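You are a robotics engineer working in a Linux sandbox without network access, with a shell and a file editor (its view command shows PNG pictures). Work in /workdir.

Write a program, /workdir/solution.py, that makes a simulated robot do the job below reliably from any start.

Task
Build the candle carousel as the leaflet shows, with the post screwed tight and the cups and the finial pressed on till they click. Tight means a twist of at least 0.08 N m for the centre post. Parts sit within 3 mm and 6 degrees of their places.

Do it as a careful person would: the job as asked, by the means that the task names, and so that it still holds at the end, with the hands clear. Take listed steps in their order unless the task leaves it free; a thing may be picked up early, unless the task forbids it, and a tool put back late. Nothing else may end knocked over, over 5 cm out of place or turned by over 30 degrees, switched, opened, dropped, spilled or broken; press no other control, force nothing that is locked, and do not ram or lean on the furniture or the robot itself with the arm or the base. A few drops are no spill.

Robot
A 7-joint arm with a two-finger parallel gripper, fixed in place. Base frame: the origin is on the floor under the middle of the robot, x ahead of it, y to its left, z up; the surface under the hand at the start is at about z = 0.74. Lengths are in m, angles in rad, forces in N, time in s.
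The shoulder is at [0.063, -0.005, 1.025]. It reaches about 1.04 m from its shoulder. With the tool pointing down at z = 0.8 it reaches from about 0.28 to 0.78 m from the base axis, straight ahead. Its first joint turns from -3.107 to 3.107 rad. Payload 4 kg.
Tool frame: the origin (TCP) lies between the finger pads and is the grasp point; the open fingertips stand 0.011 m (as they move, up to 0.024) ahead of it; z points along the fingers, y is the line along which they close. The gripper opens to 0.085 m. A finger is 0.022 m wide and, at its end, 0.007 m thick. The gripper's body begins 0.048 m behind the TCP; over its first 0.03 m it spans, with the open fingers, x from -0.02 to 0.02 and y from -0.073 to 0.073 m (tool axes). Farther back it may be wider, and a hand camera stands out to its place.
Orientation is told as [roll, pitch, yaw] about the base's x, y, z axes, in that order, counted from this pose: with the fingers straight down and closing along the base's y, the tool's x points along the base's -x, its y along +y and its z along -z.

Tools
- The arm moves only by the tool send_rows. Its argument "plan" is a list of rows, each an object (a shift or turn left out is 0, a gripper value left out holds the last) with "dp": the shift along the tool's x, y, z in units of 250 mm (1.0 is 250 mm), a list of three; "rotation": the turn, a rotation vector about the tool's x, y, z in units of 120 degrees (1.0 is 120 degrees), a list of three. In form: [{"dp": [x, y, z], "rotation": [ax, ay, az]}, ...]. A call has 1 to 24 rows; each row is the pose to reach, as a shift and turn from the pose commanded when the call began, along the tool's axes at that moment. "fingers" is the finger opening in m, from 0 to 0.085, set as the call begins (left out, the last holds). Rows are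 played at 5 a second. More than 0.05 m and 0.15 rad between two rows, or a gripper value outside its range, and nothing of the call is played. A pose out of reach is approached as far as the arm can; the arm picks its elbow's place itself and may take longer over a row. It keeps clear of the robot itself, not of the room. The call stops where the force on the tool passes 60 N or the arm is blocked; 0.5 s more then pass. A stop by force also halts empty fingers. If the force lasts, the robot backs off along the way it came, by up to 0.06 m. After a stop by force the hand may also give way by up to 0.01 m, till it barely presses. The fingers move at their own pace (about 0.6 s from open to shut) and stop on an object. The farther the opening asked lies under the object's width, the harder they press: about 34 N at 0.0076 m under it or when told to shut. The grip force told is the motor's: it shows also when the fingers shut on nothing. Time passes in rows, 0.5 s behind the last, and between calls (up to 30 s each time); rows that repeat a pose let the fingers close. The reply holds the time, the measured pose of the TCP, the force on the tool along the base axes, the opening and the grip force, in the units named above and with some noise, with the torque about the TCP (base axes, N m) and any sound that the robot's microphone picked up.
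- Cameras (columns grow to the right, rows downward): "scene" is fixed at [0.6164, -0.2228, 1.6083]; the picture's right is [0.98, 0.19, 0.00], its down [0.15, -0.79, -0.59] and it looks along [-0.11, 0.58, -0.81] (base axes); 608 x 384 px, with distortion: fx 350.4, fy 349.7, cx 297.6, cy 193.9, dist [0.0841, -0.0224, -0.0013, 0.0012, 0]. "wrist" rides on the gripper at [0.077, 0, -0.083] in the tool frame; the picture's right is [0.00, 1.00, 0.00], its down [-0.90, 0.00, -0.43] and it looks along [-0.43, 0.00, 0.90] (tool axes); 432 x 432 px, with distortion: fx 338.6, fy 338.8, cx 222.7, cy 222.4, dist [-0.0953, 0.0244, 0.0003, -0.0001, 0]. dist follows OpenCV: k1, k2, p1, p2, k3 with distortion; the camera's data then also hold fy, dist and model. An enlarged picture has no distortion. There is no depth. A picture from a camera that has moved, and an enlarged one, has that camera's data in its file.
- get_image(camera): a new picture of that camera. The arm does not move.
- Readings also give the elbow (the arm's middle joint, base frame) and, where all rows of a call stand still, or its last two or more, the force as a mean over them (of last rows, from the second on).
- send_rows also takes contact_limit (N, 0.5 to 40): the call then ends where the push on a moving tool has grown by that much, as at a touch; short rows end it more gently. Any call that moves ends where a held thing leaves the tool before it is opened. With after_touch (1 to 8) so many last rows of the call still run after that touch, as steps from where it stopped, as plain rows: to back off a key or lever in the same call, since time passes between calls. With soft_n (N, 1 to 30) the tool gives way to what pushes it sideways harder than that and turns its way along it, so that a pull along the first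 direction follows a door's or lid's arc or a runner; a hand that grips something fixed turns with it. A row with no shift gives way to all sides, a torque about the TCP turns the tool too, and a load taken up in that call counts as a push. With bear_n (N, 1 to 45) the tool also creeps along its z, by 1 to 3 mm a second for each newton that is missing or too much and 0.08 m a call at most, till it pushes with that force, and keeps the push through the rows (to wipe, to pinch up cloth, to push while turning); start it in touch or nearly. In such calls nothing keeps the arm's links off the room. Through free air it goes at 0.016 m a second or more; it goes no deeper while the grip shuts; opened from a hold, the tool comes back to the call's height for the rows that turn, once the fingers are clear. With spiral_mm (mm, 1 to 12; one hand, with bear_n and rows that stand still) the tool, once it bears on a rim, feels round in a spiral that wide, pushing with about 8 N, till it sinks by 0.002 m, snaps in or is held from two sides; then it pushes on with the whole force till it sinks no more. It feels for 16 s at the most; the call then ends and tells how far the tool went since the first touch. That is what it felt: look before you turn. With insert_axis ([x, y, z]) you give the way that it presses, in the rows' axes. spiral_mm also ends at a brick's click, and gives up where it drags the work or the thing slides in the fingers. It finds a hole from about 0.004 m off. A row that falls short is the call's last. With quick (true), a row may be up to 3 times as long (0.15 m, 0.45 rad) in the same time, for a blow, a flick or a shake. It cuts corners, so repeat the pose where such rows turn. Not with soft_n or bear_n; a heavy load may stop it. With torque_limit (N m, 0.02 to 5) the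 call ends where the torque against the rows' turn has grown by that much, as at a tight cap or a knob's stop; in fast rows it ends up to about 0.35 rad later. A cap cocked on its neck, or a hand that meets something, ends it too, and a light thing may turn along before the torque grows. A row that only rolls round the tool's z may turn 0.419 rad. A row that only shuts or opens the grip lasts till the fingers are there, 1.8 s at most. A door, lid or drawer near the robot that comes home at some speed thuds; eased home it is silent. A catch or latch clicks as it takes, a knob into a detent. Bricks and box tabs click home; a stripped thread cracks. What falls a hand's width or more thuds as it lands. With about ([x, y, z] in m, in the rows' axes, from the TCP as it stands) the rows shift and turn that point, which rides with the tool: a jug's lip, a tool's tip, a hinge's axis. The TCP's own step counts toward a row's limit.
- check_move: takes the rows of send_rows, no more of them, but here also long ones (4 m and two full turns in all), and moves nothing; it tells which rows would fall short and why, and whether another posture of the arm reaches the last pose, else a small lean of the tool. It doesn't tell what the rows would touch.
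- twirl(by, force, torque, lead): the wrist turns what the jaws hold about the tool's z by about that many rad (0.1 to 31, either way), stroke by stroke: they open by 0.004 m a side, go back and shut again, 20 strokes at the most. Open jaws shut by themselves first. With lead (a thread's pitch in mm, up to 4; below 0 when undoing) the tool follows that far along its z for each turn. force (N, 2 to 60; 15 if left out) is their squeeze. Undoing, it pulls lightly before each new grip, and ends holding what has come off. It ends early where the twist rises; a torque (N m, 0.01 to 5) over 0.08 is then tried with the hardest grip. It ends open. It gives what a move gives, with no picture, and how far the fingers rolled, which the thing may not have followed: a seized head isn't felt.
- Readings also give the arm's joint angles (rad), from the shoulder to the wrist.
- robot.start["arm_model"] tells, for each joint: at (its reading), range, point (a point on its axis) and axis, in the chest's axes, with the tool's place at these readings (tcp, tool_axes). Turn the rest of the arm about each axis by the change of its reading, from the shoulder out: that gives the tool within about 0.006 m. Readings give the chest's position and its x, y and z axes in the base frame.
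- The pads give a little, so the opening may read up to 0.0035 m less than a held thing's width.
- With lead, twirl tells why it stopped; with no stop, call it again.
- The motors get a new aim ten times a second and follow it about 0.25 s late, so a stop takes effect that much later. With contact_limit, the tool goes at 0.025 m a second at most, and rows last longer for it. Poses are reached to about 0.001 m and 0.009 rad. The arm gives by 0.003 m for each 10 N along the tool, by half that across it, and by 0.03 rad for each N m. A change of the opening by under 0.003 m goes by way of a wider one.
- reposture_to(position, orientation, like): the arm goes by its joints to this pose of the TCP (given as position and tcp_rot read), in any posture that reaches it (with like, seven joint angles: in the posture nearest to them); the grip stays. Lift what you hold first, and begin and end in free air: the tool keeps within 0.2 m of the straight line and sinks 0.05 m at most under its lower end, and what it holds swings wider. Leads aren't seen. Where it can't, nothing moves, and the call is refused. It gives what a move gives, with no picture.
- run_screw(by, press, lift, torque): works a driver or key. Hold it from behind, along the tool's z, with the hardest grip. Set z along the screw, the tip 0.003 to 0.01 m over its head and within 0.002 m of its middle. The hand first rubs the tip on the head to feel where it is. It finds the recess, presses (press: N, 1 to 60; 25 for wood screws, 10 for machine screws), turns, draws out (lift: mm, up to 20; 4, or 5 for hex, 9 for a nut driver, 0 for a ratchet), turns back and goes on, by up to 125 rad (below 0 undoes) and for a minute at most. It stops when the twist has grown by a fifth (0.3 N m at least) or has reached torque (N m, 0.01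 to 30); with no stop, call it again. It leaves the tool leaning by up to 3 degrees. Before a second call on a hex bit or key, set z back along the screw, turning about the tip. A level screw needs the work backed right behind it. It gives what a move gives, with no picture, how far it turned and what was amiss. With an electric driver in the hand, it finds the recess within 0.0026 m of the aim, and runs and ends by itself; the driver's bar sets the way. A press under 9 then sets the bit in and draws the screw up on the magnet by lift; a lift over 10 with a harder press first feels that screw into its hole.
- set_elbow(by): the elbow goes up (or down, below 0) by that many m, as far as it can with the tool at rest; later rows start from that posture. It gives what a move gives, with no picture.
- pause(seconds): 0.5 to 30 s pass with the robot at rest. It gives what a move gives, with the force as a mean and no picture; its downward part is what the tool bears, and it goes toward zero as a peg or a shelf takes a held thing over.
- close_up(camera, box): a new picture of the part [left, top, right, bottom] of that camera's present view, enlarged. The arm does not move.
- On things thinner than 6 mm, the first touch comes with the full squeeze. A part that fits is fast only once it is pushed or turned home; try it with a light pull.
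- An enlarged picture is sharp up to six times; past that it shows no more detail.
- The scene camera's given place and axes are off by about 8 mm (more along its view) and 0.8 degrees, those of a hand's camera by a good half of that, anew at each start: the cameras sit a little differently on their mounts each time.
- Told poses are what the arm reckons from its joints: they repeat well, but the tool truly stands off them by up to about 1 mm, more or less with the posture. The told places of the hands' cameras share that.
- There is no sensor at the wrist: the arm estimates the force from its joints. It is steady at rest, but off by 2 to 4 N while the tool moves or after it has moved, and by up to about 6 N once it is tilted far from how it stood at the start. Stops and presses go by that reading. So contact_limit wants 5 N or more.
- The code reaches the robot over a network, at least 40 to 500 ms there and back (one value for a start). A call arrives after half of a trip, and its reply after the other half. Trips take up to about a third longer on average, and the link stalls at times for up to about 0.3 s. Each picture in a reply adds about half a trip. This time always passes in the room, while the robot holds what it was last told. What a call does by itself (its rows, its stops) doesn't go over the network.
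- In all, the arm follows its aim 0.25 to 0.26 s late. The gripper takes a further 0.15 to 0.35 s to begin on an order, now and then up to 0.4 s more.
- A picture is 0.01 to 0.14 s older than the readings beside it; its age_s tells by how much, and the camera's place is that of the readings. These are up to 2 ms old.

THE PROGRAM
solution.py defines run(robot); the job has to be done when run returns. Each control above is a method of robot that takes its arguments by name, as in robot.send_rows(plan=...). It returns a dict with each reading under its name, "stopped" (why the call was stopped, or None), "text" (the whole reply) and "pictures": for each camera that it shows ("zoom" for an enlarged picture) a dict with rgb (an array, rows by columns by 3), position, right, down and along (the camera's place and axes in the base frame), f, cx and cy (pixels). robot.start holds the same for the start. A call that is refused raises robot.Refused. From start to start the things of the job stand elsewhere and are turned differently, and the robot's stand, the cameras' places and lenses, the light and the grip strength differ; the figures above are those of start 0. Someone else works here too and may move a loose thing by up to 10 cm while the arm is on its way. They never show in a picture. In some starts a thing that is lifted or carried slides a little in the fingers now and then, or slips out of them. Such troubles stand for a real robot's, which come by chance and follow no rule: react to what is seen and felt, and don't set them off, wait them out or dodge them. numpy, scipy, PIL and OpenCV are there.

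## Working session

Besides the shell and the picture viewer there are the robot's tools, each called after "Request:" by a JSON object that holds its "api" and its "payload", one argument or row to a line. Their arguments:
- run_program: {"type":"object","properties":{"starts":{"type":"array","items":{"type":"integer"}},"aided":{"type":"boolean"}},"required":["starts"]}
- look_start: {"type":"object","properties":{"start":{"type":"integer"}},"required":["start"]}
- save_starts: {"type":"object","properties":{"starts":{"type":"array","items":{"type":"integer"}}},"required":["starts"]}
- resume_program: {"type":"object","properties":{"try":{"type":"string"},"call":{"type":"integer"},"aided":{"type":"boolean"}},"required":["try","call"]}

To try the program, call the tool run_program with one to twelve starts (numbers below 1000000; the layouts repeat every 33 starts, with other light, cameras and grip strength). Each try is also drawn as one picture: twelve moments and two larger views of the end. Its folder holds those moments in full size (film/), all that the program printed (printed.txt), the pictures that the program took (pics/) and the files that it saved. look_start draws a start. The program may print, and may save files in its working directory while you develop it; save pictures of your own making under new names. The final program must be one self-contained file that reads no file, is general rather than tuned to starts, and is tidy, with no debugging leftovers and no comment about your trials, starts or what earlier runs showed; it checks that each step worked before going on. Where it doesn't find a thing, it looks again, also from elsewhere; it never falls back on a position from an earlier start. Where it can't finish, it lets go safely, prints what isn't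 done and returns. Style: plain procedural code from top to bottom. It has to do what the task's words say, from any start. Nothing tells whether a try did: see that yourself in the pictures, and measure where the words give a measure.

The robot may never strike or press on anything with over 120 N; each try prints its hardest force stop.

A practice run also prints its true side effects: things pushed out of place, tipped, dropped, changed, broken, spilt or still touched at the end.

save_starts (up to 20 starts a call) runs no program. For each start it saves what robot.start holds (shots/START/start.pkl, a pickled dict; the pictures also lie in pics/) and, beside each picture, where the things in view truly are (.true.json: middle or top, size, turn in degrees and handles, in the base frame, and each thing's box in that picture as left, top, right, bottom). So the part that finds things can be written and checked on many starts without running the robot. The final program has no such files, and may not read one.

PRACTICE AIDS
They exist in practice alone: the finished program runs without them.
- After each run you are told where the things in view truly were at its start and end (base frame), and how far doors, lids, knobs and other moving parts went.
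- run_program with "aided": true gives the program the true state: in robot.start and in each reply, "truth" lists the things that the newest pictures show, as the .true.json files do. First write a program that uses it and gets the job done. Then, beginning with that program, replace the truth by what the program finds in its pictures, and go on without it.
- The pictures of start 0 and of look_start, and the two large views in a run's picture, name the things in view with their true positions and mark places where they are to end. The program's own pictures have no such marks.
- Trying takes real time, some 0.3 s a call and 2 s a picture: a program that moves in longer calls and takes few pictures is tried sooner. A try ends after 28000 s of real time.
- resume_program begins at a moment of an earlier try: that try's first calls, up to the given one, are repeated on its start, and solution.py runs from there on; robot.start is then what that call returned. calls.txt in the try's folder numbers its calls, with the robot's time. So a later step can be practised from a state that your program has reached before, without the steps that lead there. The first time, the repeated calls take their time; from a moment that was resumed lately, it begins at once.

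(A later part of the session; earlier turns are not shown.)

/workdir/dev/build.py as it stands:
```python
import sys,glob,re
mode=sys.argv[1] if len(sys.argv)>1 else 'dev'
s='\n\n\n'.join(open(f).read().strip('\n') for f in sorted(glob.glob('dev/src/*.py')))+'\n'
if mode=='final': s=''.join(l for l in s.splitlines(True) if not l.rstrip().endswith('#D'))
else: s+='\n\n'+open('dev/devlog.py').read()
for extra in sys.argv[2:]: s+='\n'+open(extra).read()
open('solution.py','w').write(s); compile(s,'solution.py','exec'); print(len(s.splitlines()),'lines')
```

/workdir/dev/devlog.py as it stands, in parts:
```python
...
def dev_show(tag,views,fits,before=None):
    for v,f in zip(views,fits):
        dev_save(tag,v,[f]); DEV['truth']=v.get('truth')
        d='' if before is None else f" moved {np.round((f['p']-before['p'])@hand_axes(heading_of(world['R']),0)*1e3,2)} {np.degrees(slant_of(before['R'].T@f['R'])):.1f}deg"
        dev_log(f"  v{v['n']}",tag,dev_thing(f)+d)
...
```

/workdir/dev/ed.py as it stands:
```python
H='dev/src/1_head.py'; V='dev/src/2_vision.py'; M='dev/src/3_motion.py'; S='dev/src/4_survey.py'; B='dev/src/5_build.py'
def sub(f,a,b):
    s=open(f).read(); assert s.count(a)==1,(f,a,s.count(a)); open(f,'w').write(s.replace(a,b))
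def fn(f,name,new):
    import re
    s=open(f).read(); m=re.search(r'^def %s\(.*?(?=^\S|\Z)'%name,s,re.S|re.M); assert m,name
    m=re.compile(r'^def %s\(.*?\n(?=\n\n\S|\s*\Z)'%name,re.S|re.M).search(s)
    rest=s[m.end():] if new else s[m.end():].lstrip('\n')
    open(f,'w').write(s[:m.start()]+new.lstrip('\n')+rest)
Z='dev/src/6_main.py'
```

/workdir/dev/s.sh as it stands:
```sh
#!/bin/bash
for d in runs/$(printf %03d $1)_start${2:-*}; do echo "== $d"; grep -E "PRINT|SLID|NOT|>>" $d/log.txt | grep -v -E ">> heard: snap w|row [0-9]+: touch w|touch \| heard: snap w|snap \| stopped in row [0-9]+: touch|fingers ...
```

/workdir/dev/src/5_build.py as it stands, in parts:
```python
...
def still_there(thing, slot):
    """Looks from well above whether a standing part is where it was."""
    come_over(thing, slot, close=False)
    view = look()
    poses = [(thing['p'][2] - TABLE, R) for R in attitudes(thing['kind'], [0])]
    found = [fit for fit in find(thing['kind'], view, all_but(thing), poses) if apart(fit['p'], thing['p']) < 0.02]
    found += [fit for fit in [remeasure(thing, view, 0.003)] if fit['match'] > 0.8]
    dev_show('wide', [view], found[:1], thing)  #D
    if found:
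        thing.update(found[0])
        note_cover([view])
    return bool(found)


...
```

```bash
cd /workdir && cat > /tmp/e.py <<'EOF'
exec(open('dev/ed.py').read())
sub(B,"""    dev_show('wide', [view], found[:1], thing)  #D
    if found:
        thing.update(found[0])
""","""    dev_show('wide', [view], sorted(found, key=lambda fit: -fit['match'])[:1], thing)  #D
    if found:
        thing.update(max(found, key=lambda fit: fit['match']))
""")
EOF
python3 /tmp/e.py; python3 dev/build.py dev; python3 dev/lint.py; rm -rf dev/src_v26; cp -r dev/src dev/src_v26; df -h /workdir | tail -1
```

```text
2119 lines
dev 768     dev_reading(reading)  #D
dev 833     dev_log('  centred', (target - world['p'] - world['R'] @ point)[:2] * 1e3)  #D
long 879 138 dev_log('ELBOW', (world['reading']['elbow'] - SHOULDER) @ as
dev 879         dev_log('ELBOW', (world['reading']['elbow'] - SHOULDER) @ aside, np.array(world['reading']['joint angles']), world['p'] * 1e3)  #D
long 881 142 dev_log('ELBOW now', (world['reading']['elbow'] - SHOULDER) 
dev 881         dev_log('ELBOW now', (world['reading']['elbow'] - SHOULDER) @ aside, np.array(world['reading']['joint angles']), world['p'] * 1e3)  #D
dev 896             dev_log('PRINT reposture', np.array(joints), np.array(world['reading']['joint angles']))  #D
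dev 991     dev_log('  righted way')  #D
dev 1097         dev_survey(fresh, low, high)  #D
dev 1107     dev_show('examined', views, [fit] * 3, thing)  #D
dev 1131         dev_show('carousel', [view], [fit], foot)  #D
dev 1142             dev_show('refound', [view], [foot])  #D
dev 1190         dev_log('lens', world['lens error'] * 1e3, 'misfit', misfit, dev_thing(fits[-1]))  #D
dev 1196         dev_log('lens', world['lens error'] * 1e3, 'misfit', misfit, dev_thing(foot))  #D
long 1380 139 dev_log('  grip', grip['merit'], 'roll', wrist_roll(p, R), '
dev 1380     dev_log('  grip', grip['merit'], 'roll', wrist_roll(p, R), 'tilt', np.arcsin(R[2, 0]), grip['width'], grip['direct'], grip['back'])  #D
dev 1405     dev_show('wide', [view], sorted(found, key=lambda fit: -fit['match'])[:1], thing)  #D
dev 1417     dev_show('near', [view], [fit], thing)  #D
dev 1418     dev_log('  free z', (free['p'][2] - fit['p'][2]) * 1e3, thing['kind'])  #D
dev 1430         dev_log('PRINT bump', (world['p'] - p) @ way)  #D
dev 1451     dev_show('gripped', [view], [fit], thing)  #D
dev 1455     dev_log('  held', world['held']['p'] * 1e3, world['held']['R'][:, 2])  #D
dev 1495     dev_log('PRINT set down', merit, p, R is not None and np.arcsin(R[2, 0]))  #D
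dev 1566     dev_show('in hand', [view], [fit], part)  #D
dev 1570         dev_show('locked', [view], [plain], part)  #D
dev 1575         dev_slid(fit, part, pivot)  #D
dev 1599         dev_show('find fan', [view], [fit], fan)  #D
dev 1616     dev_show('fan', [view], [fit], fan)  #D
dev 1632     dev_show('seat', [view], [fit], base)  #D
dev 1641     dev_log('  placing', merit, 'roll', wrist_roll(p, R), 'tilt', np.arcsin(R[2, 0]))  #D
long 1671 133 dev_log('  lowered: gap', gap_over(seat) * 1e3, 'off', (held
dev 1671     dev_log('  lowered: gap', gap_over(seat) * 1e3, 'off', (held_part()[0]['p'] - seat['p'])[:2] * 1e3, 'F', reading['ft_force'])  #D
dev 1710     dev_log('  thumb', (world['p'] - p) * 1e3, world['reading']['ft_force'], world['fast'])  #D
dev 1734         dev_show('ring', [view], [fit], built('fan')[0])  #D
dev 1739         dev_log('  ring off', (held_part()[0]['p'] - seat['p'])[:2] * 1e3)  #D
dev 1755     dev_log('  steer', np.degrees(angle))  #D
dev 1784     dev_show('standing post', [view], [fit], post)  #D
dev 1834     dev_log('  collar', merit, 'tilt', np.arcsin(poses[0][1][2, 0]), 'roll', wrist_roll(*poses[0]))  #D
dev 1845         dev_post()  #D
dev 1848         dev_log('  stroke', reading['width'], reading['grasp_force'], reading['ft_force'], reading['joint angles'])  #D
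dev 1851         dev_post()  #D
dev 1869         dev_show('seated', [view], [fit], seat)  #D
dev 1903         dev_log('PRINT retry', kind)  #D
dev 1995     dev_log('FINAL', np.degrees(askew), np.degrees(slant_of(fan['R'])))  #D
dev 2035                 dev_step(kind, slot)  #D
dev 2037             dev_step('end', 0)  #D
dev 2042             isinstance(mishap, Mishap) or dev_log('PRINT NOT A MISHAP', __import__('traceback').format_exc())  #D
dev 2046             dev_save('mishap', look(), [])  #D
dev 2055 import pickle, time
dev 2058 def dev_log(*a):
dev 2060     with open('log.txt','a') as f: f.write(f"[{world['reading']['clock']:.0f} c{DEV['calls']}] {s}\n")
dev 2061 def dev_reading(r):
long 2062 181 extra=[l for l in r['text'].split('\n') if not l.startswith(
long 2063 272 if extra: dev_log('  >>', ' | '.join(extra).replace("the for
dev 2063     if extra: dev_log('  >>', ' | '.join(extra).replace("the force on the tool changed by as much as was asked; the commanded pose now lies on the row's line, as far along as the tool got",'touch'), 'w', r['width'], 'g', r['grasp_force'], 'q', np.array(r['joint angles']))
long 2064 148 NAMES=dict(foot='carousel foot',fan='carousel fan',post='cen
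dev 2065 def dev_thing(t):
long 2066 174 s=f"{t['kind']} {np.round(t['p']*1e3,1)} yaw {np.degrees(yaw
dev 2067     T=[x for x in DEV.get('truth') or [] if x['name']==NAMES[t['kind']]]
long 2069 160 x=min(T,key=lambda x:np.linalg.norm(x['centre']-middle_of(t)
dev 2071 def dev_draw(view,things):
long 2074 134 X,_=visible_edges(t,view,[o for o in all_but(None)+held_part
long 2075 127 for u in project(view,X@t['R'].T+t['p']): cv2.circle(im,tupl
dev 2077 def dev_save(tag,view,things):
dev 2078     cv2.imwrite(f"v{view['n']:03d}_{tag.replace(' ','_')}.jpg",dev_draw(view,things))
dev 2079 def dev_show(tag,views,fits,before=None):
dev 2081         dev_save(tag,v,[f]); DEV['truth']=v.get('truth')
long 2082 172 d='' if before is None else f" moved {np.round((f['p']-befor
dev 2083         dev_log(f"  v{v['n']}",tag,dev_thing(f)+d)
dev 2084 def dev_survey(views,low,high):
dev 2085     dev_log('survey',low,high,'leaflet',world['leaflet'],'missing',missing())
dev 2086     DEV['truth']=sum([v.get('truth') or [] for v in views],[])
dev 2087     for t in world['loose']: dev_log('   ',dev_thing(t))
dev 2088     for v in views: dev_save('survey',v,all_but(None))
dev 2089 def dev_state(): return {k:v for k,v in world.items() if k not in ('robot','skins','reading','first pictures')}
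dev 2090 def dev_step(kind,slot):
dev 2091     dev_log('STEP',kind,slot,'cpu',time.process_time(),'q',np.array(world['reading']['joint angles']))
dev 2092     pickle.dump(dev_state(),open(f"state_{DEV['calls']}.pkl",'wb'))
dev 2095     v=_look(*a); v['n']=DEV['n']; DEV['n']+=1; v['truth']=DEV['last'].get('truth')
long 2096 188 d=dict(DEV['last']['pictures']['zoom']); d.update(tp=world['
dev 2096     d=dict(DEV['last']['pictures']['zoom']); d.update(tp=world['p'],tR=world['R'],width=world['reading']['width'],truth=v['truth'],state={k:x for k,x in dev_state().items() if k!='cover'})
dev 2098     pickle.dump(d,open(f"v{v['n']:03d}.pkl",'wb')); return v
dev 2107 def print(*a): _print(*a); dev_log('PRINT',*a)
dev 2109     pickle.dump(robot.start['pictures'],open('first.pkl','wb')); _run(DevRobot(robot))
dev 2110 def dev_truth(tag,kind,p):
dev 2111     v=look(p,0.035); T=[x for x in v['truth'] or [] if x['name']==NAMES[kind]]; r=world['reading']
long 2113 137 dev_save(tag,v,[]); dev_log(tag,'z',world['p'][2],'F',r['ft_
dev 2113     dev_save(tag,v,[]); dev_log(tag,'z',world['p'][2],'F',r['ft_force'],'rot',r['tcp_rot'],x and (x['centre'],x['tilt'],x['foot_top_z']))
dev 2114 def dev_slid(fit,part,pivot):
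long 2115 136 d=(point_on(fit,pivot)-point_on(part,pivot)); A=hand_axes(he
dev 2116     dev_log('  SLID' if np.linalg.norm(d)>0.002 or np.linalg.norm(r)>3 else '  adj',fit['kind'],d@A*1e3,r@A)
dev 2117 def dev_post():
long 2119 121 dev_log('  POST',[(x['name'][-4:],x['yaw']) for x in v['trut
dev 2119     dev_log('  POST',[(x['name'][-4:],x['yaw']) for x in v['truth'] or [] if 'post' in x['name'] or 'foot' in x['name']])
unused top {'dev_truth'}
{'lens error': 7, 'first pictures': 2, 'tight': 2, 'reading error': 4, 'aim': 14, 'robot': 7, 'built': 13, 'reading': 20, 'loose': 10, 'fast': 11, 'held': 29, 'skins': 3, 'empty spots': 4, 'p': 28, 'cover': 3, 'leaflet': 7}
/dev/vda        252G   14G   68G  17% /
```

Request:
{"api": "run_program", "payload": {
  "starts": [170,147,149,171,172,173,174,175,176,177,178,179],
  "aided": true
}}

```text
start 170: the program ran to its end; ended at 624 s after 325 calls; force stops 0; side effects: none; picture: runs/042_start170/film.png
truly, at the start (base frame, m): carousel foot middle [0.529, 0.375, 0.754], turned -38.0 degrees; tealight middle [0.199, 0.556, 0.749], turned -43.0 degrees; tealight middle [0.327, 0.215, 0.749], turned -119.0 degrees; tealight middle [0.392, 0.274, 0.749], turned 138.0 degrees; carousel fan middle [0.814, 0.132, 0.783], turned -39.0 degrees; hanging drop middle [0.464, 0.214, 0.777], turned -46.0 degrees; hanging drop middle [0.495, 0.181, 0.777], turned -46.0 degrees; hanging drop middle [0.527, 0.148, 0.778], turned -46.0 degrees; brass cup middle [0.423, 0.489, 0.752], turned -80.0 degrees; brass cup middle [0.195, 0.375, 0.752], turned 82.0 degrees; brass cup middle [0.293, 0.457, 0.752], turned 144.0 degrees; centre post middle [0.702, 0.24, 0.822], turned -39.0 degrees; flame finial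 middle [0.693, 0.081, 0.758], turned -81.0 degrees; drop block middle [0.495, 0.182, 0.757], turned -46.0 degrees; peg board middle [0.777, 0.181, 0.76], turned -39.0 degrees
truly, at the end (base frame, m): carousel foot middle [0.529, 0.375, 0.754], turned -38.0 degrees; tealight middle [0.564, 0.42, 0.781], turned -20.0 degrees; tealight middle [0.55, 0.324, 0.781], turned -68.0 degrees; tealight middle [0.474, 0.384, 0.781], turned 70.0 degrees; carousel fan middle [0.519, 0.363, 0.898], turned -38.0 degrees; hanging drop middle [0.613, 0.364, 0.87], turned 22.0 degrees; hanging drop middle [0.476, 0.308, 0.87], turned -99.0 degrees; hanging drop middle [0.496, 0.455, 0.869], turned -50.0 degrees; brass cup middle [0.473, 0.383, 0.768], turned -58.0 degrees; brass cup middle [0.55, 0.323, 0.768], turned 119.0 degrees; brass cup middle [0.564, 0.419, 0.768], turned -164.0 degrees; centre post middle [0.529, 0.375, 0.826], turned -32.0 degrees; flame finial middle [0.529, 0.376, 0.93], turned -74.0 degrees; leaflet middle [0.683, 0.547, 0.873], turned -46.0 degrees; drop block middle [0.495, 0.181, 0.757], turned -46.0 degrees; peg board middle [0.776, 0.181, 0.76], turned -39.0 degrees
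The carousel is built.

start 147: the program ran to its end; ended at 1052 s after 495 calls; force stops 0; side effects: none; picture: runs/042_start147/film.png
truly, at the start (base frame, m): carousel foot middle [0.279, 0.48, 0.754], turned -101.0 degrees; tealight middle [0.454, 0.331, 0.749], turned 88.0 degrees; tealight middle [0.361, 0.628, 0.749], turned -133.0 degrees; tealight middle [0.26, 0.789, 0.749], turned -40.0 degrees; carousel fan middle [0.718, 0.262, 0.783], turned -51.0 degrees; hanging drop middle [0.542, 0.228, 0.777], turned -46.0 degrees; hanging drop middle [0.573, 0.195, 0.777], turned -46.0 degrees; hanging drop middle [0.604, 0.162, 0.778], turned -46.0 degrees; brass cup middle [0.507, 0.474, 0.752], turned 93.0 degrees; brass cup middle [0.455, 0.548, 0.752], turned -26.0 degrees; brass cup middle [0.328, 0.747, 0.752], turned 145.0 degrees; centre post middle [0.633, 0.393, 0.822], turned -51.0 degrees; flame finial middle [0.527, 0.279, 0.758], turned 146.0 degrees
truly, at the end (base frame, m): carousel foot middle [0.279, 0.481, 0.754], turned -101.0 degrees; tealight middle [0.261, 0.534, 0.781], turned 106.0 degrees; tealight middle [0.242, 0.439, 0.781], turned 157.0 degrees; tealight middle [0.333, 0.47, 0.781], turned 9.0 degrees; carousel fan middle [0.284, 0.466, 0.898], turned 19.0 degrees; hanging drop middle [0.336, 0.546, 0.869], turned -127.0 degrees; hanging drop middle [0.307, 0.399, 0.87], turned 33.0 degrees; hanging drop middle [0.195, 0.497, 0.87], turned 17.0 degrees; brass cup middle [0.261, 0.534, 0.768], turned 96.0 degrees; brass cup middle [0.242, 0.438, 0.768], turned 22.0 degrees; brass cup middle [0.334, 0.47, 0.768], turned -136.0 degrees; centre post middle [0.279, 0.481, 0.826], turned -48.0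 degrees; flame finial middle [0.279, 0.481, 0.93], turned -22.0 degrees
Trying again: the finial slipped out of the fingers
Trying again: the drop slipped out of the fingers
The carousel is built.

start 149: the program ran to its end; ended at 723 s after 343 calls; force stops 0; side effects: none; picture: runs/042_start149/film.png
truly, at the start (base frame, m): carousel foot middle [0.479, 0.188, 0.754], turned 46.0 degrees; tealight middle [0.364, 0.353, 0.749], turned -9.0 degrees; tealight middle [0.59, 0.341, 0.749], turned -37.0 degrees; tealight middle [0.388, 0.44, 0.749], turned 42.0 degrees; carousel fan middle [0.924, 0.082, 0.783], turned -48.0 degrees; hanging drop middle [0.716, 0.094, 0.777], turned -69.0 degrees; hanging drop middle [0.732, 0.051, 0.777], turned -69.0 degrees; hanging drop middle [0.747, 0.009, 0.778], turned -69.0 degrees; brass cup middle [0.635, 0.447, 0.752], turned 63.0 degrees; brass cup middle [0.49, 0.467, 0.752], turned -62.0 degrees; brass cup middle [0.378, 0.524, 0.752], turned 17.0 degrees; centre post middle [0.832, 0.208, 0.822], turned -48.0 degrees; flame finial middle [0.712, 0.286, 0.758], turned -36.0 degrees; drop block middle [0.732, 0.052, 0.757], turned -69.0 degrees
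truly, at the end (base frame, m): carousel foot middle [0.479, 0.188, 0.754], turned 46.0 degrees; tealight middle [0.466, 0.134, 0.781], turned -68.0 degrees; tealight middle [0.439, 0.227, 0.781], turned -127.0 degrees; tealight middle [0.533, 0.203, 0.781], turned 13.0 degrees; carousel fan middle [0.464, 0.183, 0.898], turned -74.0 degrees; hanging drop middle [0.395, 0.163, 0.87], turned -99.0 degrees; hanging drop middle [0.541, 0.127, 0.87], turned 13.0 degrees; hanging drop middle [0.499, 0.27, 0.87], turned -54.0 degrees; brass cup middle [0.465, 0.133, 0.768], turned 19.0 degrees; brass cup middle [0.439, 0.227, 0.768], turned -127.0 degrees; brass cup middle [0.533, 0.203, 0.768], turned 79.0 degrees; centre post middle [0.479, 0.188, 0.826], turned -49.0 degrees; flame finial middle [0.479, 0.188, 0.93], turned -35.0 degrees; drop block middle [0.731, 0.051, 0.757], turned -70.0 degrees
The carousel is built.

start 171: the program ran to its end; ended at 658 s after 323 calls; force stops 0; side effects: none; picture: runs/042_start171/film.png
truly, at the start (base frame, m): carousel foot middle [0.394, 0.069, 0.754], turned 50.0 degrees; tealight middle [0.604, -0.037, 0.749], turned -150.0 degrees; tealight middle [0.611, 0.078, 0.749], turned 19.0 degrees; tealight middle [0.637, 0.208, 0.749], turned -148.0 degrees; carousel fan middle [0.564, -0.39, 0.783], turned -85.0 degrees; hanging drop middle [0.337, -0.11, 0.777], turned -83.0 degrees; hanging drop middle [0.343, -0.154, 0.777], turned -83.0 degrees; hanging drop middle [0.348, -0.2, 0.778], turned -83.0 degrees; brass cup middle [0.592, 0.407, 0.752], turned -161.0 degrees; brass cup middle [0.393, 0.257, 0.752], turned 132.0 degrees; brass cup middle [0.301, 0.327, 0.752], turned 110.0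 degrees; centre post middle [0.567, -0.234, 0.822], turned -85.0 degrees; flame finial middle [0.642, -0.117, 0.758], turned -7.0 degrees; drop block middle [0.343, -0.154, 0.757], turned -83.0 degrees; peg board middle [0.574, -0.329, 0.76], turned -85.0 degrees; leaflet middle [0.813, 0.066, 0.873], turned -88.0 degrees
truly, at the end (base frame, m): carousel foot middle [0.394, 0.069, 0.754], turned 50.0 degrees; tealight middle [0.384, 0.014, 0.781], turned -115.0 degrees; tealight middle [0.351, 0.105, 0.781], turned -35.0 degrees; tealight middle [0.446, 0.088, 0.781], turned -39.0 degrees; carousel fan middle [0.379, 0.064, 0.898], turned -70.0 degrees; hanging drop middle [0.313, 0.04, 0.87], turned -108.0 degrees; hanging drop middle [0.409, 0.153, 0.869], turned -62.0 degrees; hanging drop middle [0.459, 0.014, 0.87], turned 177.0 degrees; brass cup middle [0.351, 0.105, 0.768], turned -126.0 degrees; brass cup middle [0.384, 0.014, 0.768], turned 152.0 degrees; brass cup middle [0.446, 0.088, 0.768], turned 24.0 degrees; centre post middle [0.394, 0.069, 0.826], turned -96.0 degrees; flame finial middle [0.393, 0.07, 0.93], turned -18.0 degrees; drop block middle [0.343, -0.154, 0.757], turned -83.0 degrees
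The carousel is built.

start 172: the program ran to its end; ended at 767 s after 371 calls; force stops 0; side effects: none; picture: runs/042_start172/film.png
truly, at the start (base frame, m): carousel foot middle [0.555, 0.257, 0.754], turned -48.0 degrees; tealight middle [0.322, 0.366, 0.749], turned -117.0 degrees; tealight middle [0.359, 0.651, 0.749], turned -115.0 degrees; tealight middle [0.445, 0.175, 0.749], turned -73.0 degrees; carousel fan middle [0.833, 0.05, 0.783], turned -46.0 degrees; hanging drop middle [0.487, 0.106, 0.777], turned -72.0 degrees; hanging drop middle [0.501, 0.063, 0.777], turned -72.0 degrees; hanging drop middle [0.514, 0.02, 0.778], turned -72.0 degrees; brass cup middle [0.468, 0.384, 0.752], turned 150.0 degrees; brass cup middle [0.346, 0.443, 0.752], turned -83.0 degrees; brass cup middle [0.447, 0.478, 0.752], turned 170.0 degrees; centre post middle [0.736, 0.172, 0.822], turned -46.0 degrees; flame finial middle [0.721, -0.057, 0.758], turned 162.0 degrees; drop block middle [0.501, 0.063, 0.757], turned -72.0 degrees; peg board middle [0.802, 0.104, 0.76], turned -46.0 degrees
truly, at the end (base frame, m): carousel foot middle [0.555, 0.257, 0.754], turned -48.0 degrees; tealight middle [0.597, 0.294, 0.781], turned -179.0 degrees; tealight middle [0.567, 0.202, 0.781], turned -56.0 degrees; tealight middle [0.502, 0.275, 0.781], turned -105.0 degrees; carousel fan middle [0.544, 0.247, 0.898], turned -48.0 degrees; hanging drop middle [0.492, 0.199, 0.87], turned 14.0 degrees; hanging drop middle [0.636, 0.23, 0.87], turned -66.0 degrees; hanging drop middle [0.538, 0.341, 0.87], turned -61.0 degrees; brass cup middle [0.597, 0.294, 0.768], turned 132.0 degrees; brass cup middle [0.502, 0.274, 0.768], turned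 -56.0 degrees; brass cup middle [0.566, 0.202, 0.768], turned -162.0 degrees; centre post middle [0.555, 0.257, 0.826], turned -49.0 degrees; flame finial middle [0.555, 0.257, 0.93], turned 159.0 degrees; drop block middle [0.5, 0.063, 0.757], turned -73.0 degrees; leaflet middle [0.732, 0.461, 0.873], turned -46.0 degrees; peg board middle [0.801, 0.104, 0.76], turned -46.0 degrees
Trying again: the tealight is not where it was
The carousel is built.

start 173: the program ran to its end; ended at 809 s after 371 calls; force stops 0; side effects: none; picture: runs/042_start173/film.png
truly, at the start (base frame, m): carousel foot middle [0.536, -0.016, 0.754], turned -109.0 degrees; tealight middle [0.468, 0.128, 0.749], turned 178.0 degrees; tealight middle [0.326, 0.11, 0.749], turned 56.0 degrees; tealight middle [0.406, 0.233, 0.749], turned -152.0 degrees; carousel fan middle [0.596, -0.444, 0.783], turned -80.0 degrees; hanging drop middle [0.448, -0.174, 0.777], turned -110.0 degrees; hanging drop middle [0.432, -0.216, 0.777], turned -110.0 degrees; hanging drop middle [0.416, -0.259, 0.778], turned -110.0 degrees; brass cup middle [0.332, -0.063, 0.752], turned -128.0 degrees; brass cup middle [0.653, 0.263, 0.752], turned 42.0 degrees; brass cup middle [0.604, 0.356, 0.752], turned -145.0 degrees; centre post middle [0.584, -0.289, 0.822], turned -80.0 degrees; flame finial middle [0.614, -0.193, 0.758], turned -175.0 degrees; drop block middle [0.432, -0.216, 0.757], turned -110.0 degrees; leaflet middle [0.807, -0.004, 0.873], turned -92.0 degrees; peg board middle [0.601, -0.383, 0.76], turned -80.0 degrees
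truly, at the end (base frame, m): carousel foot middle [0.536, -0.017, 0.754], turned -109.0 degrees; tealight middle [0.525, 0.038, 0.781], turned 144.0 degrees; tealight middle [0.589, -0.035, 0.781], turned -128.0 degrees; tealight middle [0.494, -0.054, 0.781], turned -111.0 degrees; carousel fan middle [0.521, -0.011, 0.898], turned -109.0 degrees; hanging drop middle [0.454, 0.012, 0.87], turned -175.0 degrees; hanging drop middle [0.552, -0.101, 0.87], turned -174.0 degrees; hanging drop middle [0.601, 0.04, 0.869], turned -86.0 degrees; brass cup middle [0.589, -0.035, 0.768], turned -132.0 degrees; brass cup middle [0.525, 0.038, 0.768], turned 37.0 degrees; brass cup middle [0.493, -0.053, 0.768], turned -29.0 degrees; centre post middle [0.536, -0.017, 0.826], turned -71.0 degrees; flame finial middle [0.536, -0.016, 0.93], turned -180.0 degrees; leaflet middle [0.807, -0.004, 0.873], turned -92.0 degrees; drop block middle [0.432, -0.216, 0.757], turned -110.0 degrees
Trying again: the post slipped out of the fingers
The carousel is built.

start 174: the program ran to its end; ended at 725 s after 391 calls; force stops 0; side effects: none; picture: runs/042_start174/film.png
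truly, at the start (base frame, m): carousel foot middle [0.406, 0.43, 0.754], turned -43.0 degrees; tealight middle [0.509, 0.554, 0.749], turned 111.0 degrees; tealight middle [0.421, 0.633, 0.749], turned 68.0 degrees; tealight middle [0.299, 0.607, 0.749], turned -174.0 degrees; carousel fan middle [0.715, 0.228, 0.783], turned -45.0 degrees; hanging drop middle [0.481, 0.195, 0.777], turned -25.0 degrees; hanging drop middle [0.521, 0.175, 0.777], turned -25.0 degrees; hanging drop middle [0.562, 0.155, 0.778], turned -25.0 degrees; brass cup middle [0.172, 0.626, 0.752], turned -52.0 degrees; brass cup middle [0.252, 0.349, 0.752], turned 70.0 degrees; brass cup middle [0.091, 0.685, 0.752], turned -112.0 degrees; centre post middle [0.617, 0.348, 0.822], turned -45.0 degrees; flame finial middle [0.42, 0.231, 0.758], turned 134.0 degrees; drop block middle [0.521, 0.175, 0.757], turned -25.0 degrees
truly, at the end (base frame, m): carousel foot middle [0.406, 0.431, 0.754], turned -43.0 degrees; tealight middle [0.352, 0.444, 0.781], turned 53.0 degrees; tealight middle [0.423, 0.377, 0.781], turned 115.0 degrees; tealight middle [0.444, 0.472, 0.781], turned -157.0 degrees; carousel fan middle [0.396, 0.419, 0.898], turned -42.0 degrees; hanging drop middle [0.348, 0.366, 0.869], turned -84.0 degrees; hanging drop middle [0.38, 0.512, 0.87], turned 7.0 degrees; hanging drop middle [0.49, 0.413, 0.87], turned -83.0 degrees; brass cup middle [0.444, 0.472, 0.768], turned 10.0 degrees; brass cup middle [0.351, 0.444, 0.768], turned 88.0 degrees; brass cup middle [0.422, 0.377, 0.768], turned -65.0 degrees; centre post middle [0.406, 0.431, 0.826], turned -44.0 degrees; flame finial middle [0.406, 0.43, 0.93], turned 137.0 degrees; leaflet middle [0.694, 0.579, 0.873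], turned -42.0 degrees; drop block middle [0.521, 0.175, 0.757], turned -25.0 degrees; peg board middle [0.684, 0.281, 0.76], turned -45.0 degrees
Trying again: the fingers did not turn the collar of the post
The carousel is built.

start 175: the program ran to its end; ended at 615 s after 327 calls; force stops 0; side effects: none; picture: runs/042_start175/film.png
truly, at the start (base frame, m): carousel foot middle [0.374, -0.037, 0.754], turned 7.0 degrees; tealight middle [0.338, 0.223, 0.749], turned 130.0 degrees; tealight middle [0.484, -0.176, 0.749], turned -99.0 degrees; tealight middle [0.618, 0.034, 0.749], turned -52.0 degrees; carousel fan middle [0.6, -0.304, 0.783], turned -91.0 degrees; hanging drop middle [0.409, -0.191, 0.777], turned -105.0 degrees; hanging drop middle [0.397, -0.234, 0.777], turned -105.0 degrees; hanging drop middle [0.385, -0.278, 0.778], turned -105.0 degrees; brass cup middle [0.694, 0.214, 0.752], turned -3.0 degrees; brass cup middle [0.523, -0.073, 0.752], turned 123.0 degrees; brass cup middle [0.586, 0.106, 0.752], turned 81.0 degrees; centre post middle [0.617, -0.149, 0.822], turned -91.0 degrees; flame finial middle [0.465, -0.396, 0.758], turned 24.0 degrees; drop block middle [0.397, -0.234, 0.757], turned -105.0 degrees; peg board middle [0.616, -0.244, 0.76], turned -91.0 degrees; leaflet middle [0.811, -0.102, 0.873], turned -88.0 degrees
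truly, at the end (base frame, m): carousel foot middle [0.373, -0.037, 0.754], turned 6.0 degrees; tealight middle [0.424, -0.059, 0.781], turned 148.0 degrees; tealight middle [0.368, 0.019, 0.781], turned -62.0 degrees; tealight middle [0.329, -0.07, 0.781], turned -105.0 degrees; carousel fan middle [0.36, -0.03, 0.898], turned -114.0 degrees; hanging drop middle [0.295, -0.002, 0.87], turned -24.0 degrees; hanging drop middle [0.443, 0.015, 0.869], turned -128.0 degrees; hanging drop middle [0.383, -0.122, 0.87], turned 179.0 degrees; brass cup middle [0.328, -0.07, 0.768], turned 18.0 degrees; brass cup middle [0.367, 0.019, 0.768], turned 65.0 degrees; brass cup middle [0.425, -0.059, 0.768], turned 27.0 degrees; centre post middle [0.373, -0.037, 0.826], turned -100.0 degrees; flame finial middle [0.374, -0.036, 0.93], turned 15.0 degrees; drop block middle [0.396, -0.235, 0.757], turned -105.0 degrees; peg board middle [0.616, -0.244, 0.76], turned -91.0 degrees
The carousel is built.

start 176: the program ran to its end; ended at 726 s after 350 calls; force stops 0; side effects: none; picture: runs/042_start176/film.png
truly, at the start (base frame, m): carousel foot middle [0.576, 0.206, 0.754], turned -40.0 degrees; tealight middle [0.398, 0.41, 0.749], turned -159.0 degrees; tealight middle [0.591, 0.395, 0.749], turned -97.0 degrees; tealight middle [0.388, 0.571, 0.749], turned -171.0 degrees; carousel fan middle [0.858, 0.016, 0.783], turned -50.0 degrees; hanging drop middle [0.661, 0.028, 0.777], turned -44.0 degrees; hanging drop middle [0.693, -0.004, 0.777], turned -44.0 degrees; hanging drop middle [0.725, -0.036, 0.778], turned -44.0 degrees; brass cup middle [0.425, 0.299, 0.752], turned -154.0 degrees; brass cup middle [0.532, 0.454, 0.752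], turned -152.0 degrees; brass cup middle [0.362, 0.233, 0.752], turned -126.0 degrees; centre post middle [0.769, 0.144, 0.822], turned -50.0 degrees; flame finial middle [0.6, -0.018, 0.758], turned -30.0 degrees
truly, at the end (base frame, m): carousel foot middle [0.576, 0.206, 0.754], turned -40.0 degrees; tealight middle [0.595, 0.154, 0.781], turned -109.0 degrees; tealight middle [0.521, 0.216, 0.781], turned -76.0 degrees; tealight middle [0.612, 0.249, 0.781], turned 134.0 degrees; carousel fan middle [0.566, 0.195, 0.898], turned -39.0 degrees; hanging drop middle [0.522, 0.14, 0.87], turned -143.0 degrees; hanging drop middle [0.66, 0.193, 0.87], turned 81.0 degrees; hanging drop middle [0.544, 0.287, 0.869], turned -38.0 degrees; brass cup middle [0.595, 0.154, 0.768], turned -119.0 degrees; brass cup middle [0.611, 0.249, 0.768], turned -88.0 degrees; brass cup middle [0.521, 0.216, 0.768], turned -105.0 degrees; centre post middle [0.576, 0.206, 0.826], turned -45.0 degrees; flame finial middle [0.575, 0.207, 0.93], turned -23.0 degrees; drop block middle [0.693, -0.004, 0.757], turned -44.0 degrees; leaflet middle [0.761, 0.457, 0.873], turned -44.0 degrees; peg board middle [0.83, 0.071, 0.76], turned -50.0 degrees
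The carousel is built.

start 177: the program ran to its end; ended at 652 s after 346 calls; force stops 0; side effects: none; picture: runs/042_start177/film.png
truly, at the start (base frame, m): carousel foot middle [0.45, 0.333, 0.754], turned -48.0 degrees; tealight middle [0.486, 0.522, 0.749], turned -38.0 degrees; tealight middle [0.255, 0.378, 0.749], turned 76.0 degrees; tealight middle [0.337, 0.428, 0.749], turned -104.0 degrees; carousel fan middle [0.771, 0.124, 0.783], turned -27.0 degrees; hanging drop middle [0.51, 0.113, 0.777], turned -15.0 degrees; hanging drop middle [0.553, 0.101, 0.777], turned -15.0 degrees; hanging drop middle [0.597, 0.088, 0.778], turned -15.0 degrees; brass cup middle [0.386, 0.49, 0.752], turned 79.0 degrees; brass cup middle [0.547, 0.427, 0.752], turned 36.0 degrees; brass cup middle [0.277, 0.577, 0.752], turned -103.0 degrees; centre post middle [0.639, 0.207, 0.822], turned -27.0 degrees; flame finial middle [0.66, 0.363, 0.758], turned -72.0 degrees; drop block middle [0.553, 0.101, 0.757], turned -15.0 degrees
truly, at the end (base frame, m): carousel foot middle [0.45, 0.333, 0.754], turned -49.0 degrees; tealight middle [0.461, 0.278, 0.781], turned 19.0 degrees; tealight middle [0.397, 0.351, 0.781], turned 11.0 degrees; tealight middle [0.492, 0.371, 0.781], turned 7.0 degrees; carousel fan middle [0.439, 0.323, 0.898], turned -48.0 degrees; hanging drop middle [0.532, 0.307, 0.869], turned -3.0 degrees; hanging drop middle [0.387, 0.276, 0.87], turned 101.0 degrees; hanging drop middle [0.433, 0.418, 0.869], turned -80.0 degrees; brass cup middle [0.492, 0.37, 0.768], turned 45.0 degrees; brass cup middle [0.397, 0.351, 0.768], turned 77.0 degrees; brass cup middle [0.461, 0.278, 0.768], turned -75.0 degrees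; centre post middle [0.45, 0.333, 0.826], turned -31.0 degrees; flame finial middle [0.451, 0.334, 0.93], turned -62.0 degrees; drop block middle [0.553, 0.101, 0.757], turned -15.0 degrees; leaflet middle [0.704, 0.506, 0.873], turned -46.0 degrees
The carousel is built.

start 178: the program ran to its end; ended at 692 s after 329 calls; force stops 0; side effects: none; picture: runs/042_start178/film.png
truly, at the start (base frame, m): carousel foot middle [0.377, -0.072, 0.754], turned -4.0 degrees; tealight middle [0.429, 0.162, 0.749], turned 154.0 degrees; tealight middle [0.649, -0.014, 0.749], turned 11.0 degrees; tealight middle [0.587, 0.189, 0.749], turned 49.0 degrees; carousel fan middle [0.568, -0.383, 0.783], turned -94.0 degrees; hanging drop middle [0.367, -0.228, 0.777], turned -117.0 degrees; hanging drop middle [0.346, -0.268, 0.777], turned -117.0 degrees; hanging drop middle [0.325, -0.308, 0.778], turned -117.0 degrees; brass cup middle [0.581, 0.0, 0.752], turned 109.0 degrees; brass cup middle [0.397, 0.3, 0.752], turned 5.0 degrees; brass cup middle [0.506, 0.142, 0.752], turned 157.0 degrees; centre post middle [0.594, -0.229, 0.822], turned -94.0 degrees; flame finial middle [0.497, -0.212, 0.758], turned 9.0 degrees; drop block middle [0.346, -0.268, 0.757], turned -117.0 degrees; leaflet middle [0.802, -0.032, 0.873], turned -86.0 degrees; peg board middle [0.587, -0.324, 0.76], turned -94.0 degrees
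truly, at the end (base frame, m): carousel foot middle [0.377, -0.072, 0.754], turned -5.0 degrees; tealight middle [0.382, -0.016, 0.781], turned -165.0 degrees; tealight middle [0.423, -0.104, 0.781], turned 67.0 degrees; tealight middle [0.327, -0.095, 0.781], turned -1.0 degrees; carousel fan middle [0.364, -0.063, 0.898], turned -124.0 degrees; hanging drop middle [0.305, -0.023, 0.87], turned 179.0 degrees; hanging drop middle [0.454, -0.034, 0.869], turned -60.0 degrees; hanging drop middle [0.371, -0.157, 0.87], turned 149.0 degrees; brass cup middle [0.326, -0.095, 0.768], turned 134.0 degrees; brass cup middle [0.382, -0.016, 0.768], turned -45.0 degrees; brass cup middle [0.423, -0.104, 0.768], turned 108.0 degrees; centre post middle [0.377, -0.072, 0.826], turned -99.0 degrees; flame finial middle [0.377, -0.071, 0.93], turned 20.0 degrees; drop block middle [0.346, -0.268, 0.757], turned -117.0 degrees; peg board middle [0.587, -0.324, 0.76], turned -94.0 degrees
The carousel is built.

start 179: the program ran to its end; ended at 623 s after 337 calls; force stops 0; side effects: none; picture: runs/042_start179/film.png
truly, at the start (base frame, m): carousel foot middle [0.506, 0.305, 0.754], turned -54.0 degrees; tealight middle [0.427, 0.514, 0.749], turned -118.0 degrees; tealight middle [0.261, 0.355, 0.749], turned 168.0 degrees; tealight middle [0.468, 0.461, 0.749], turned -115.0 degrees; carousel fan middle [0.76, 0.107, 0.783], turned -49.0 degrees; hanging drop middle [0.558, 0.116, 0.777], turned -54.0 degrees; hanging drop middle [0.584, 0.079, 0.777], turned -54.0 degrees; hanging drop middle [0.61, 0.042, 0.778], turned -54.0 degrees; brass cup middle [0.318, 0.228, 0.752], turned -28.0 degrees; brass cup middle [0.252, 0.535, 0.752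], turned 141.0 degrees; brass cup middle [0.379, 0.443, 0.752], turned -136.0 degrees; centre post middle [0.67, 0.234, 0.822], turned -49.0 degrees; flame finial middle [0.449, 0.134, 0.758], turned -50.0 degrees
truly, at the end (base frame, m): carousel foot middle [0.507, 0.305, 0.754], turned -54.0 degrees; tealight middle [0.552, 0.338, 0.781], turned 142.0 degrees; tealight middle [0.513, 0.25, 0.781], turned -141.0 degrees; tealight middle [0.455, 0.328, 0.781], turned -94.0 degrees; carousel fan middle [0.494, 0.296, 0.898], turned -54.0 degrees; hanging drop middle [0.585, 0.271, 0.87], turned -153.0 degrees; hanging drop middle [0.437, 0.254, 0.87], turned -79.0 degrees; hanging drop middle [0.497, 0.391, 0.869], turned -18.0 degrees; brass cup middle [0.552, 0.338, 0.768], turned 38.0 degrees; brass cup middle [0.513, 0.249, 0.768], turned 178.0 degrees; brass cup middle [0.455, 0.328, 0.768], turned -115.0 degrees; centre post middle [0.507, 0.305, 0.826], turned -43.0 degrees; flame finial middle [0.506, 0.306, 0.93], turned -59.0 degrees; drop block middle [0.584, 0.079, 0.757], turned -54.0 degrees; leaflet middle [0.669, 0.554, 0.873], turned -48.0 degrees; peg board middle [0.732, 0.162, 0.76], turned -49.0 degrees
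The carousel is built.
```

```bash
cd /workdir; bash dev/s.sh 42; for d in runs/042*/; do echo "$d $(grep -E "collar |stroke |POST " $d/log.txt | sed -E 's/^\[[0-9]+ c[0-9]+\] +//; s/ \[[-0-9., ]+\] \[.*//; s/np.float64//g; s/ roll.*//;s/0000?//g; s/POST//; s/foot//; s/post//' | tr '\n' ' ' | tr -d "()[]'," | tr -s ' ')"; done; awk '/collar/{p=1} p{print} p&&/STEP/{exit}' runs/042_start174/log.txt | grep -v -E "seated|  +(fan|cup|tealight|drop|finial) " | cut -c1-200
```

```text
== runs/042_start147
[635 c277] PRINT set down -0.0090 [0.5  0.46 0.77] -0.0128
[688 c299] PRINT set down 0.0174 [0.49 0.47 0.77] -0.6263
[885 c397]   SLID drop [-0.   -0.26  5.59] [-0.05 10.02  0.65]
[885 c397] PRINT set down -0.0101 [0.44 0.38 0.77] -0.3825
[1052 c495] PRINT The carousel is built.
== runs/042_start149
[278 c81]   SLID cup [-0.    0.01  4.19] [-0.02 -0.27 -0.02]
[723 c343] PRINT The carousel is built.
== runs/042_start170
[624 c325] PRINT The carousel is built.
== runs/042_start171
[658 c323] PRINT The carousel is built.
== runs/042_start172
[453 c178] PRINT the tealight is not where it was
[554 c235]   SLID tealight [-0.    0.05  5.5 ] [0.02 0.1  0.01]
[587 c255]   SLID fan [-0.   -0.04  0.66] [-0.33 -1.63  3.3 ]
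[767 c371] PRINT The carousel is built.
== runs/042_start173
[809 c371] PRINT The carousel is built.
== runs/042_start174
[247 c65] PRINT the fingers did not turn the collar of the post
[725 c391] PRINT The carousel is built.
== runs/042_start175
[587 c301]   SLID drop [-0.    0.03  0.24] [-0.36 -2.65 -1.72]
[614 c327] PRINT The carousel is built.
== runs/042_start176
[726 c350] PRINT The carousel is built.
== runs/042_start177
[353 c134]   SLID cup [-0.    0.09 -4.01] [-0.15  0.4   0.02]
[480 c221]   SLID fan [-0.    0.03  3.86] [-0.15 -0.56  3.1 ]
[652 c346] PRINT The carousel is built.
== runs/042_start178
[16 c5] PRINT reposture [ 2.18 -0.34  2.07  1.57  0.3   1.41  3.  ] [-0.14  0.25 -0.01  1.31  0.01  1.58  0.  ]
[692 c329] PRINT The carousel is built.
== runs/042_start179
[623 c337] PRINT The carousel is built.
runs/042_start147/ collar 0.0128 tilt -0.8 -101.0 -47.0 stroke 0.0255 25.5 -101.0 -47.0 
runs/042_start149/ collar 0.0135 tilt -0.8 46.0 -39.0 stroke 0.0256 13.6 46.0 -49.0 46.0 -49.0 stroke 0.0256 26.6 46.0 -49.0 
runs/042_start170/ collar 0.0129 tilt -0.8 -38.0 -25.0 stroke 0.0255 27. -38.0 -32.0 
runs/042_start171/ collar 0.0135 tilt -0.8 50.0 -94.0 stroke 0.0255 21.6 50.0 -96.0 
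runs/042_start172/ collar 0.0131 tilt -0.8 -48.0 -41.0 stroke 0.0257 15.8 -48.0 -49.0 -48.0 -49.0 stroke 0.0257 26.8 -48.0 -49.0 
runs/042_start173/ collar 0.0131 tilt -0.8 -109.0 -69.0 stroke 0.0252 20.3 -109.0 -71.0 
runs/042_start174/ collar 0.0130 tilt -0.8 -43.0 -43.0 stroke 0.0256 15.7 -43.0 -43.0 -43.0 -43.0 stroke 0.0256 29.4 -43.0 -43.0 PRINT Trying again: the fingers did not turn the collar of the collar 0.0131 tilt -0.8 -43.0 -43.0 stroke 0.0256 15. -43.0 -44.0 -43.0 -44.0 stroke 0.0256 29.7 -43.0 -44.0 
runs/042_start175/ collar 0.0125 tilt -0.8 7.0 -91.0 stroke 0.0260 15.5 7.0 -99.0 7.0 -99.0 stroke 0.0260 24.1 6.0 -100.0 
runs/042_start176/ collar 0.0128 tilt -0.8 -40.0 -33.0 stroke 0.0255 13.3 -40.0 -45.0 -40.0 -45.0 stroke 0.0255 21.4 -40.0 -45.0 
runs/042_start177/ collar 0.0126 tilt -0.8 -48.0 -22.0 stroke 0.0260 20.4 -49.0 -31.0 
runs/042_start178/ collar 0.0124 tilt -0.8 -4.0 -90.0 stroke 0.0261 15.7 -4.0 -99.0 -4.0 -99.0 stroke 0.0261 23.8 -5.0 -99.0 
runs/042_start179/ collar 0.0131 tilt -0.8 -54.0 -37.0 stroke 0.0260 14.1 -54.0 -43.0 -54.0 -43.0 stroke 0.0260 28.5 -54.0 -43.0 
[228 c51]   collar 0.0130 tilt -0.8000 roll -0.7536
[233 c53]   centred [-0.17  0.22]
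[235 c55]   POST [('foot', -43.0), ('post', -43.0)]
[239 c57]   stroke 0.0256 15.7000 [-1.1, -0.4, 0.7] [0.374, 1.011, -0.148, 1.492, -0.815, 0.997, -0.805]
[240 c59]   POST [('foot', -43.0), ('post', -43.0)]
[242 c61]   POST [('foot', -43.0), ('post', -43.0)]
[246 c63]   stroke 0.0256 29.4000 [-1.9, 2.4, 1.3] [0.374, 1.014, -0.157, 1.487, -0.81, 1.0, -0.815]
[247 c65]   POST [('foot', -43.0), ('post', -43.0)]
[247 c65] PRINT Trying again: the fingers did not turn the collar of the post
[253 c70]   v26 carousel foot [405.7 430.  740.4] yaw 47.0 slant 0.0 sc 0.00 m 0.88 |T d [-0.3 -0.   0.4] yaw -43.0 tilt 0 moved [-0.18 -0.48 -0.01] 0.0deg
[253 c70]   v26 refound foot [405.7 430.  740.4] yaw 46.9 slant 0.0 sc 0.00 m 0.00 |T d [-0.3 -0.   0.4] yaw -43.0 tilt 0
[270 c79] ELBOW -0.1030 [ 0.68  0.74 -0.61  1.46  0.56  1.09  1.45] [356.91 440.98 882.91]
[272 c80]   >> out of reach, approached as far as the arm can: row 1 w 0.0853 g 0.0000 q [ 0.83  0.69 -0.34  1.47  0.36  1.02  1.61]
[272 c80] ELBOW now -0.0588 [ 0.83  0.69 -0.34  1.47  0.36  1.02  1.61] [356.81 441.18 883.31]
[305 c98] survey -0.0416 1.2800 leaflet (array([0.63, 0.51, 0.74]), np.float64(0.8028514559173916)) missing ['drop']
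[334 c112] survey -0.0416 1.2800 leaflet (array([0.63, 0.51, 0.74]), np.float64(0.8028514559173916)) missing []
[334 c112]   collar 0.0131 tilt -0.8000 roll -0.7548
[343 c114]   centred [-0.54 -0.37]
[345 c116]   POST [('foot', -43.0), ('post', -43.0)]
[349 c118]   stroke 0.0256 15.0000 [1.4, -6.1, 4.0] [0.717, 1.044, 0.466, 1.499, -1.23, 1.353, -0.592]
[350 c120]   POST [('foot', -43.0), ('post', -44.0)]
[352 c122]   POST [('foot', -43.0), ('post', -44.0)]
[356 c124]   stroke 0.0256 29.7000 [-0.1, -5.7, 2.4] [0.714, 1.042, 0.454, 1.497, -1.223, 1.346, -0.592]
[357 c126]   POST [('foot', -43.0), ('post', -44.0)]
[363 c128] ELBOW 0.1028 [ 1.18  0.65  0.83  1.27 -0.57  1.43 -1.38] [435.3  384.75 997.29]
[364 c129]   >> out of reach, approached as far as the arm can: row 1 w 0.0853 g 0.0000 q [ 1.02  0.59  0.52  1.26 -0.39  1.36 -1.51]
[364 c129] ELBOW now 0.0604 [ 1.02  0.59  0.52  1.26 -0.39  1.36 -1.51] [434.9  384.85 997.29]
[364 c130]   v53 carousel foot [406.1 430.6 740.4] yaw 46.8 slant 0.0 sc 0.00 m 0.86 |T d [ 0.1 -0.4  0.4] yaw -43.0 tilt 0 moved [-0.29 -0.67  0.  ] 0.0deg
[364 c130]   v53 refound foot [406.1 430.6 740.4] yaw 46.8 slant 0.0 sc 0.00 m 0.00 |T d [ 0.1 -0.4  0.4] yaw -43.0 tilt 0
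[364 c130] STEP cup 0 cpu 49.2537 q [ 1.02  0.59  0.52  1.26 -0.39  1.36 -1.51]
```

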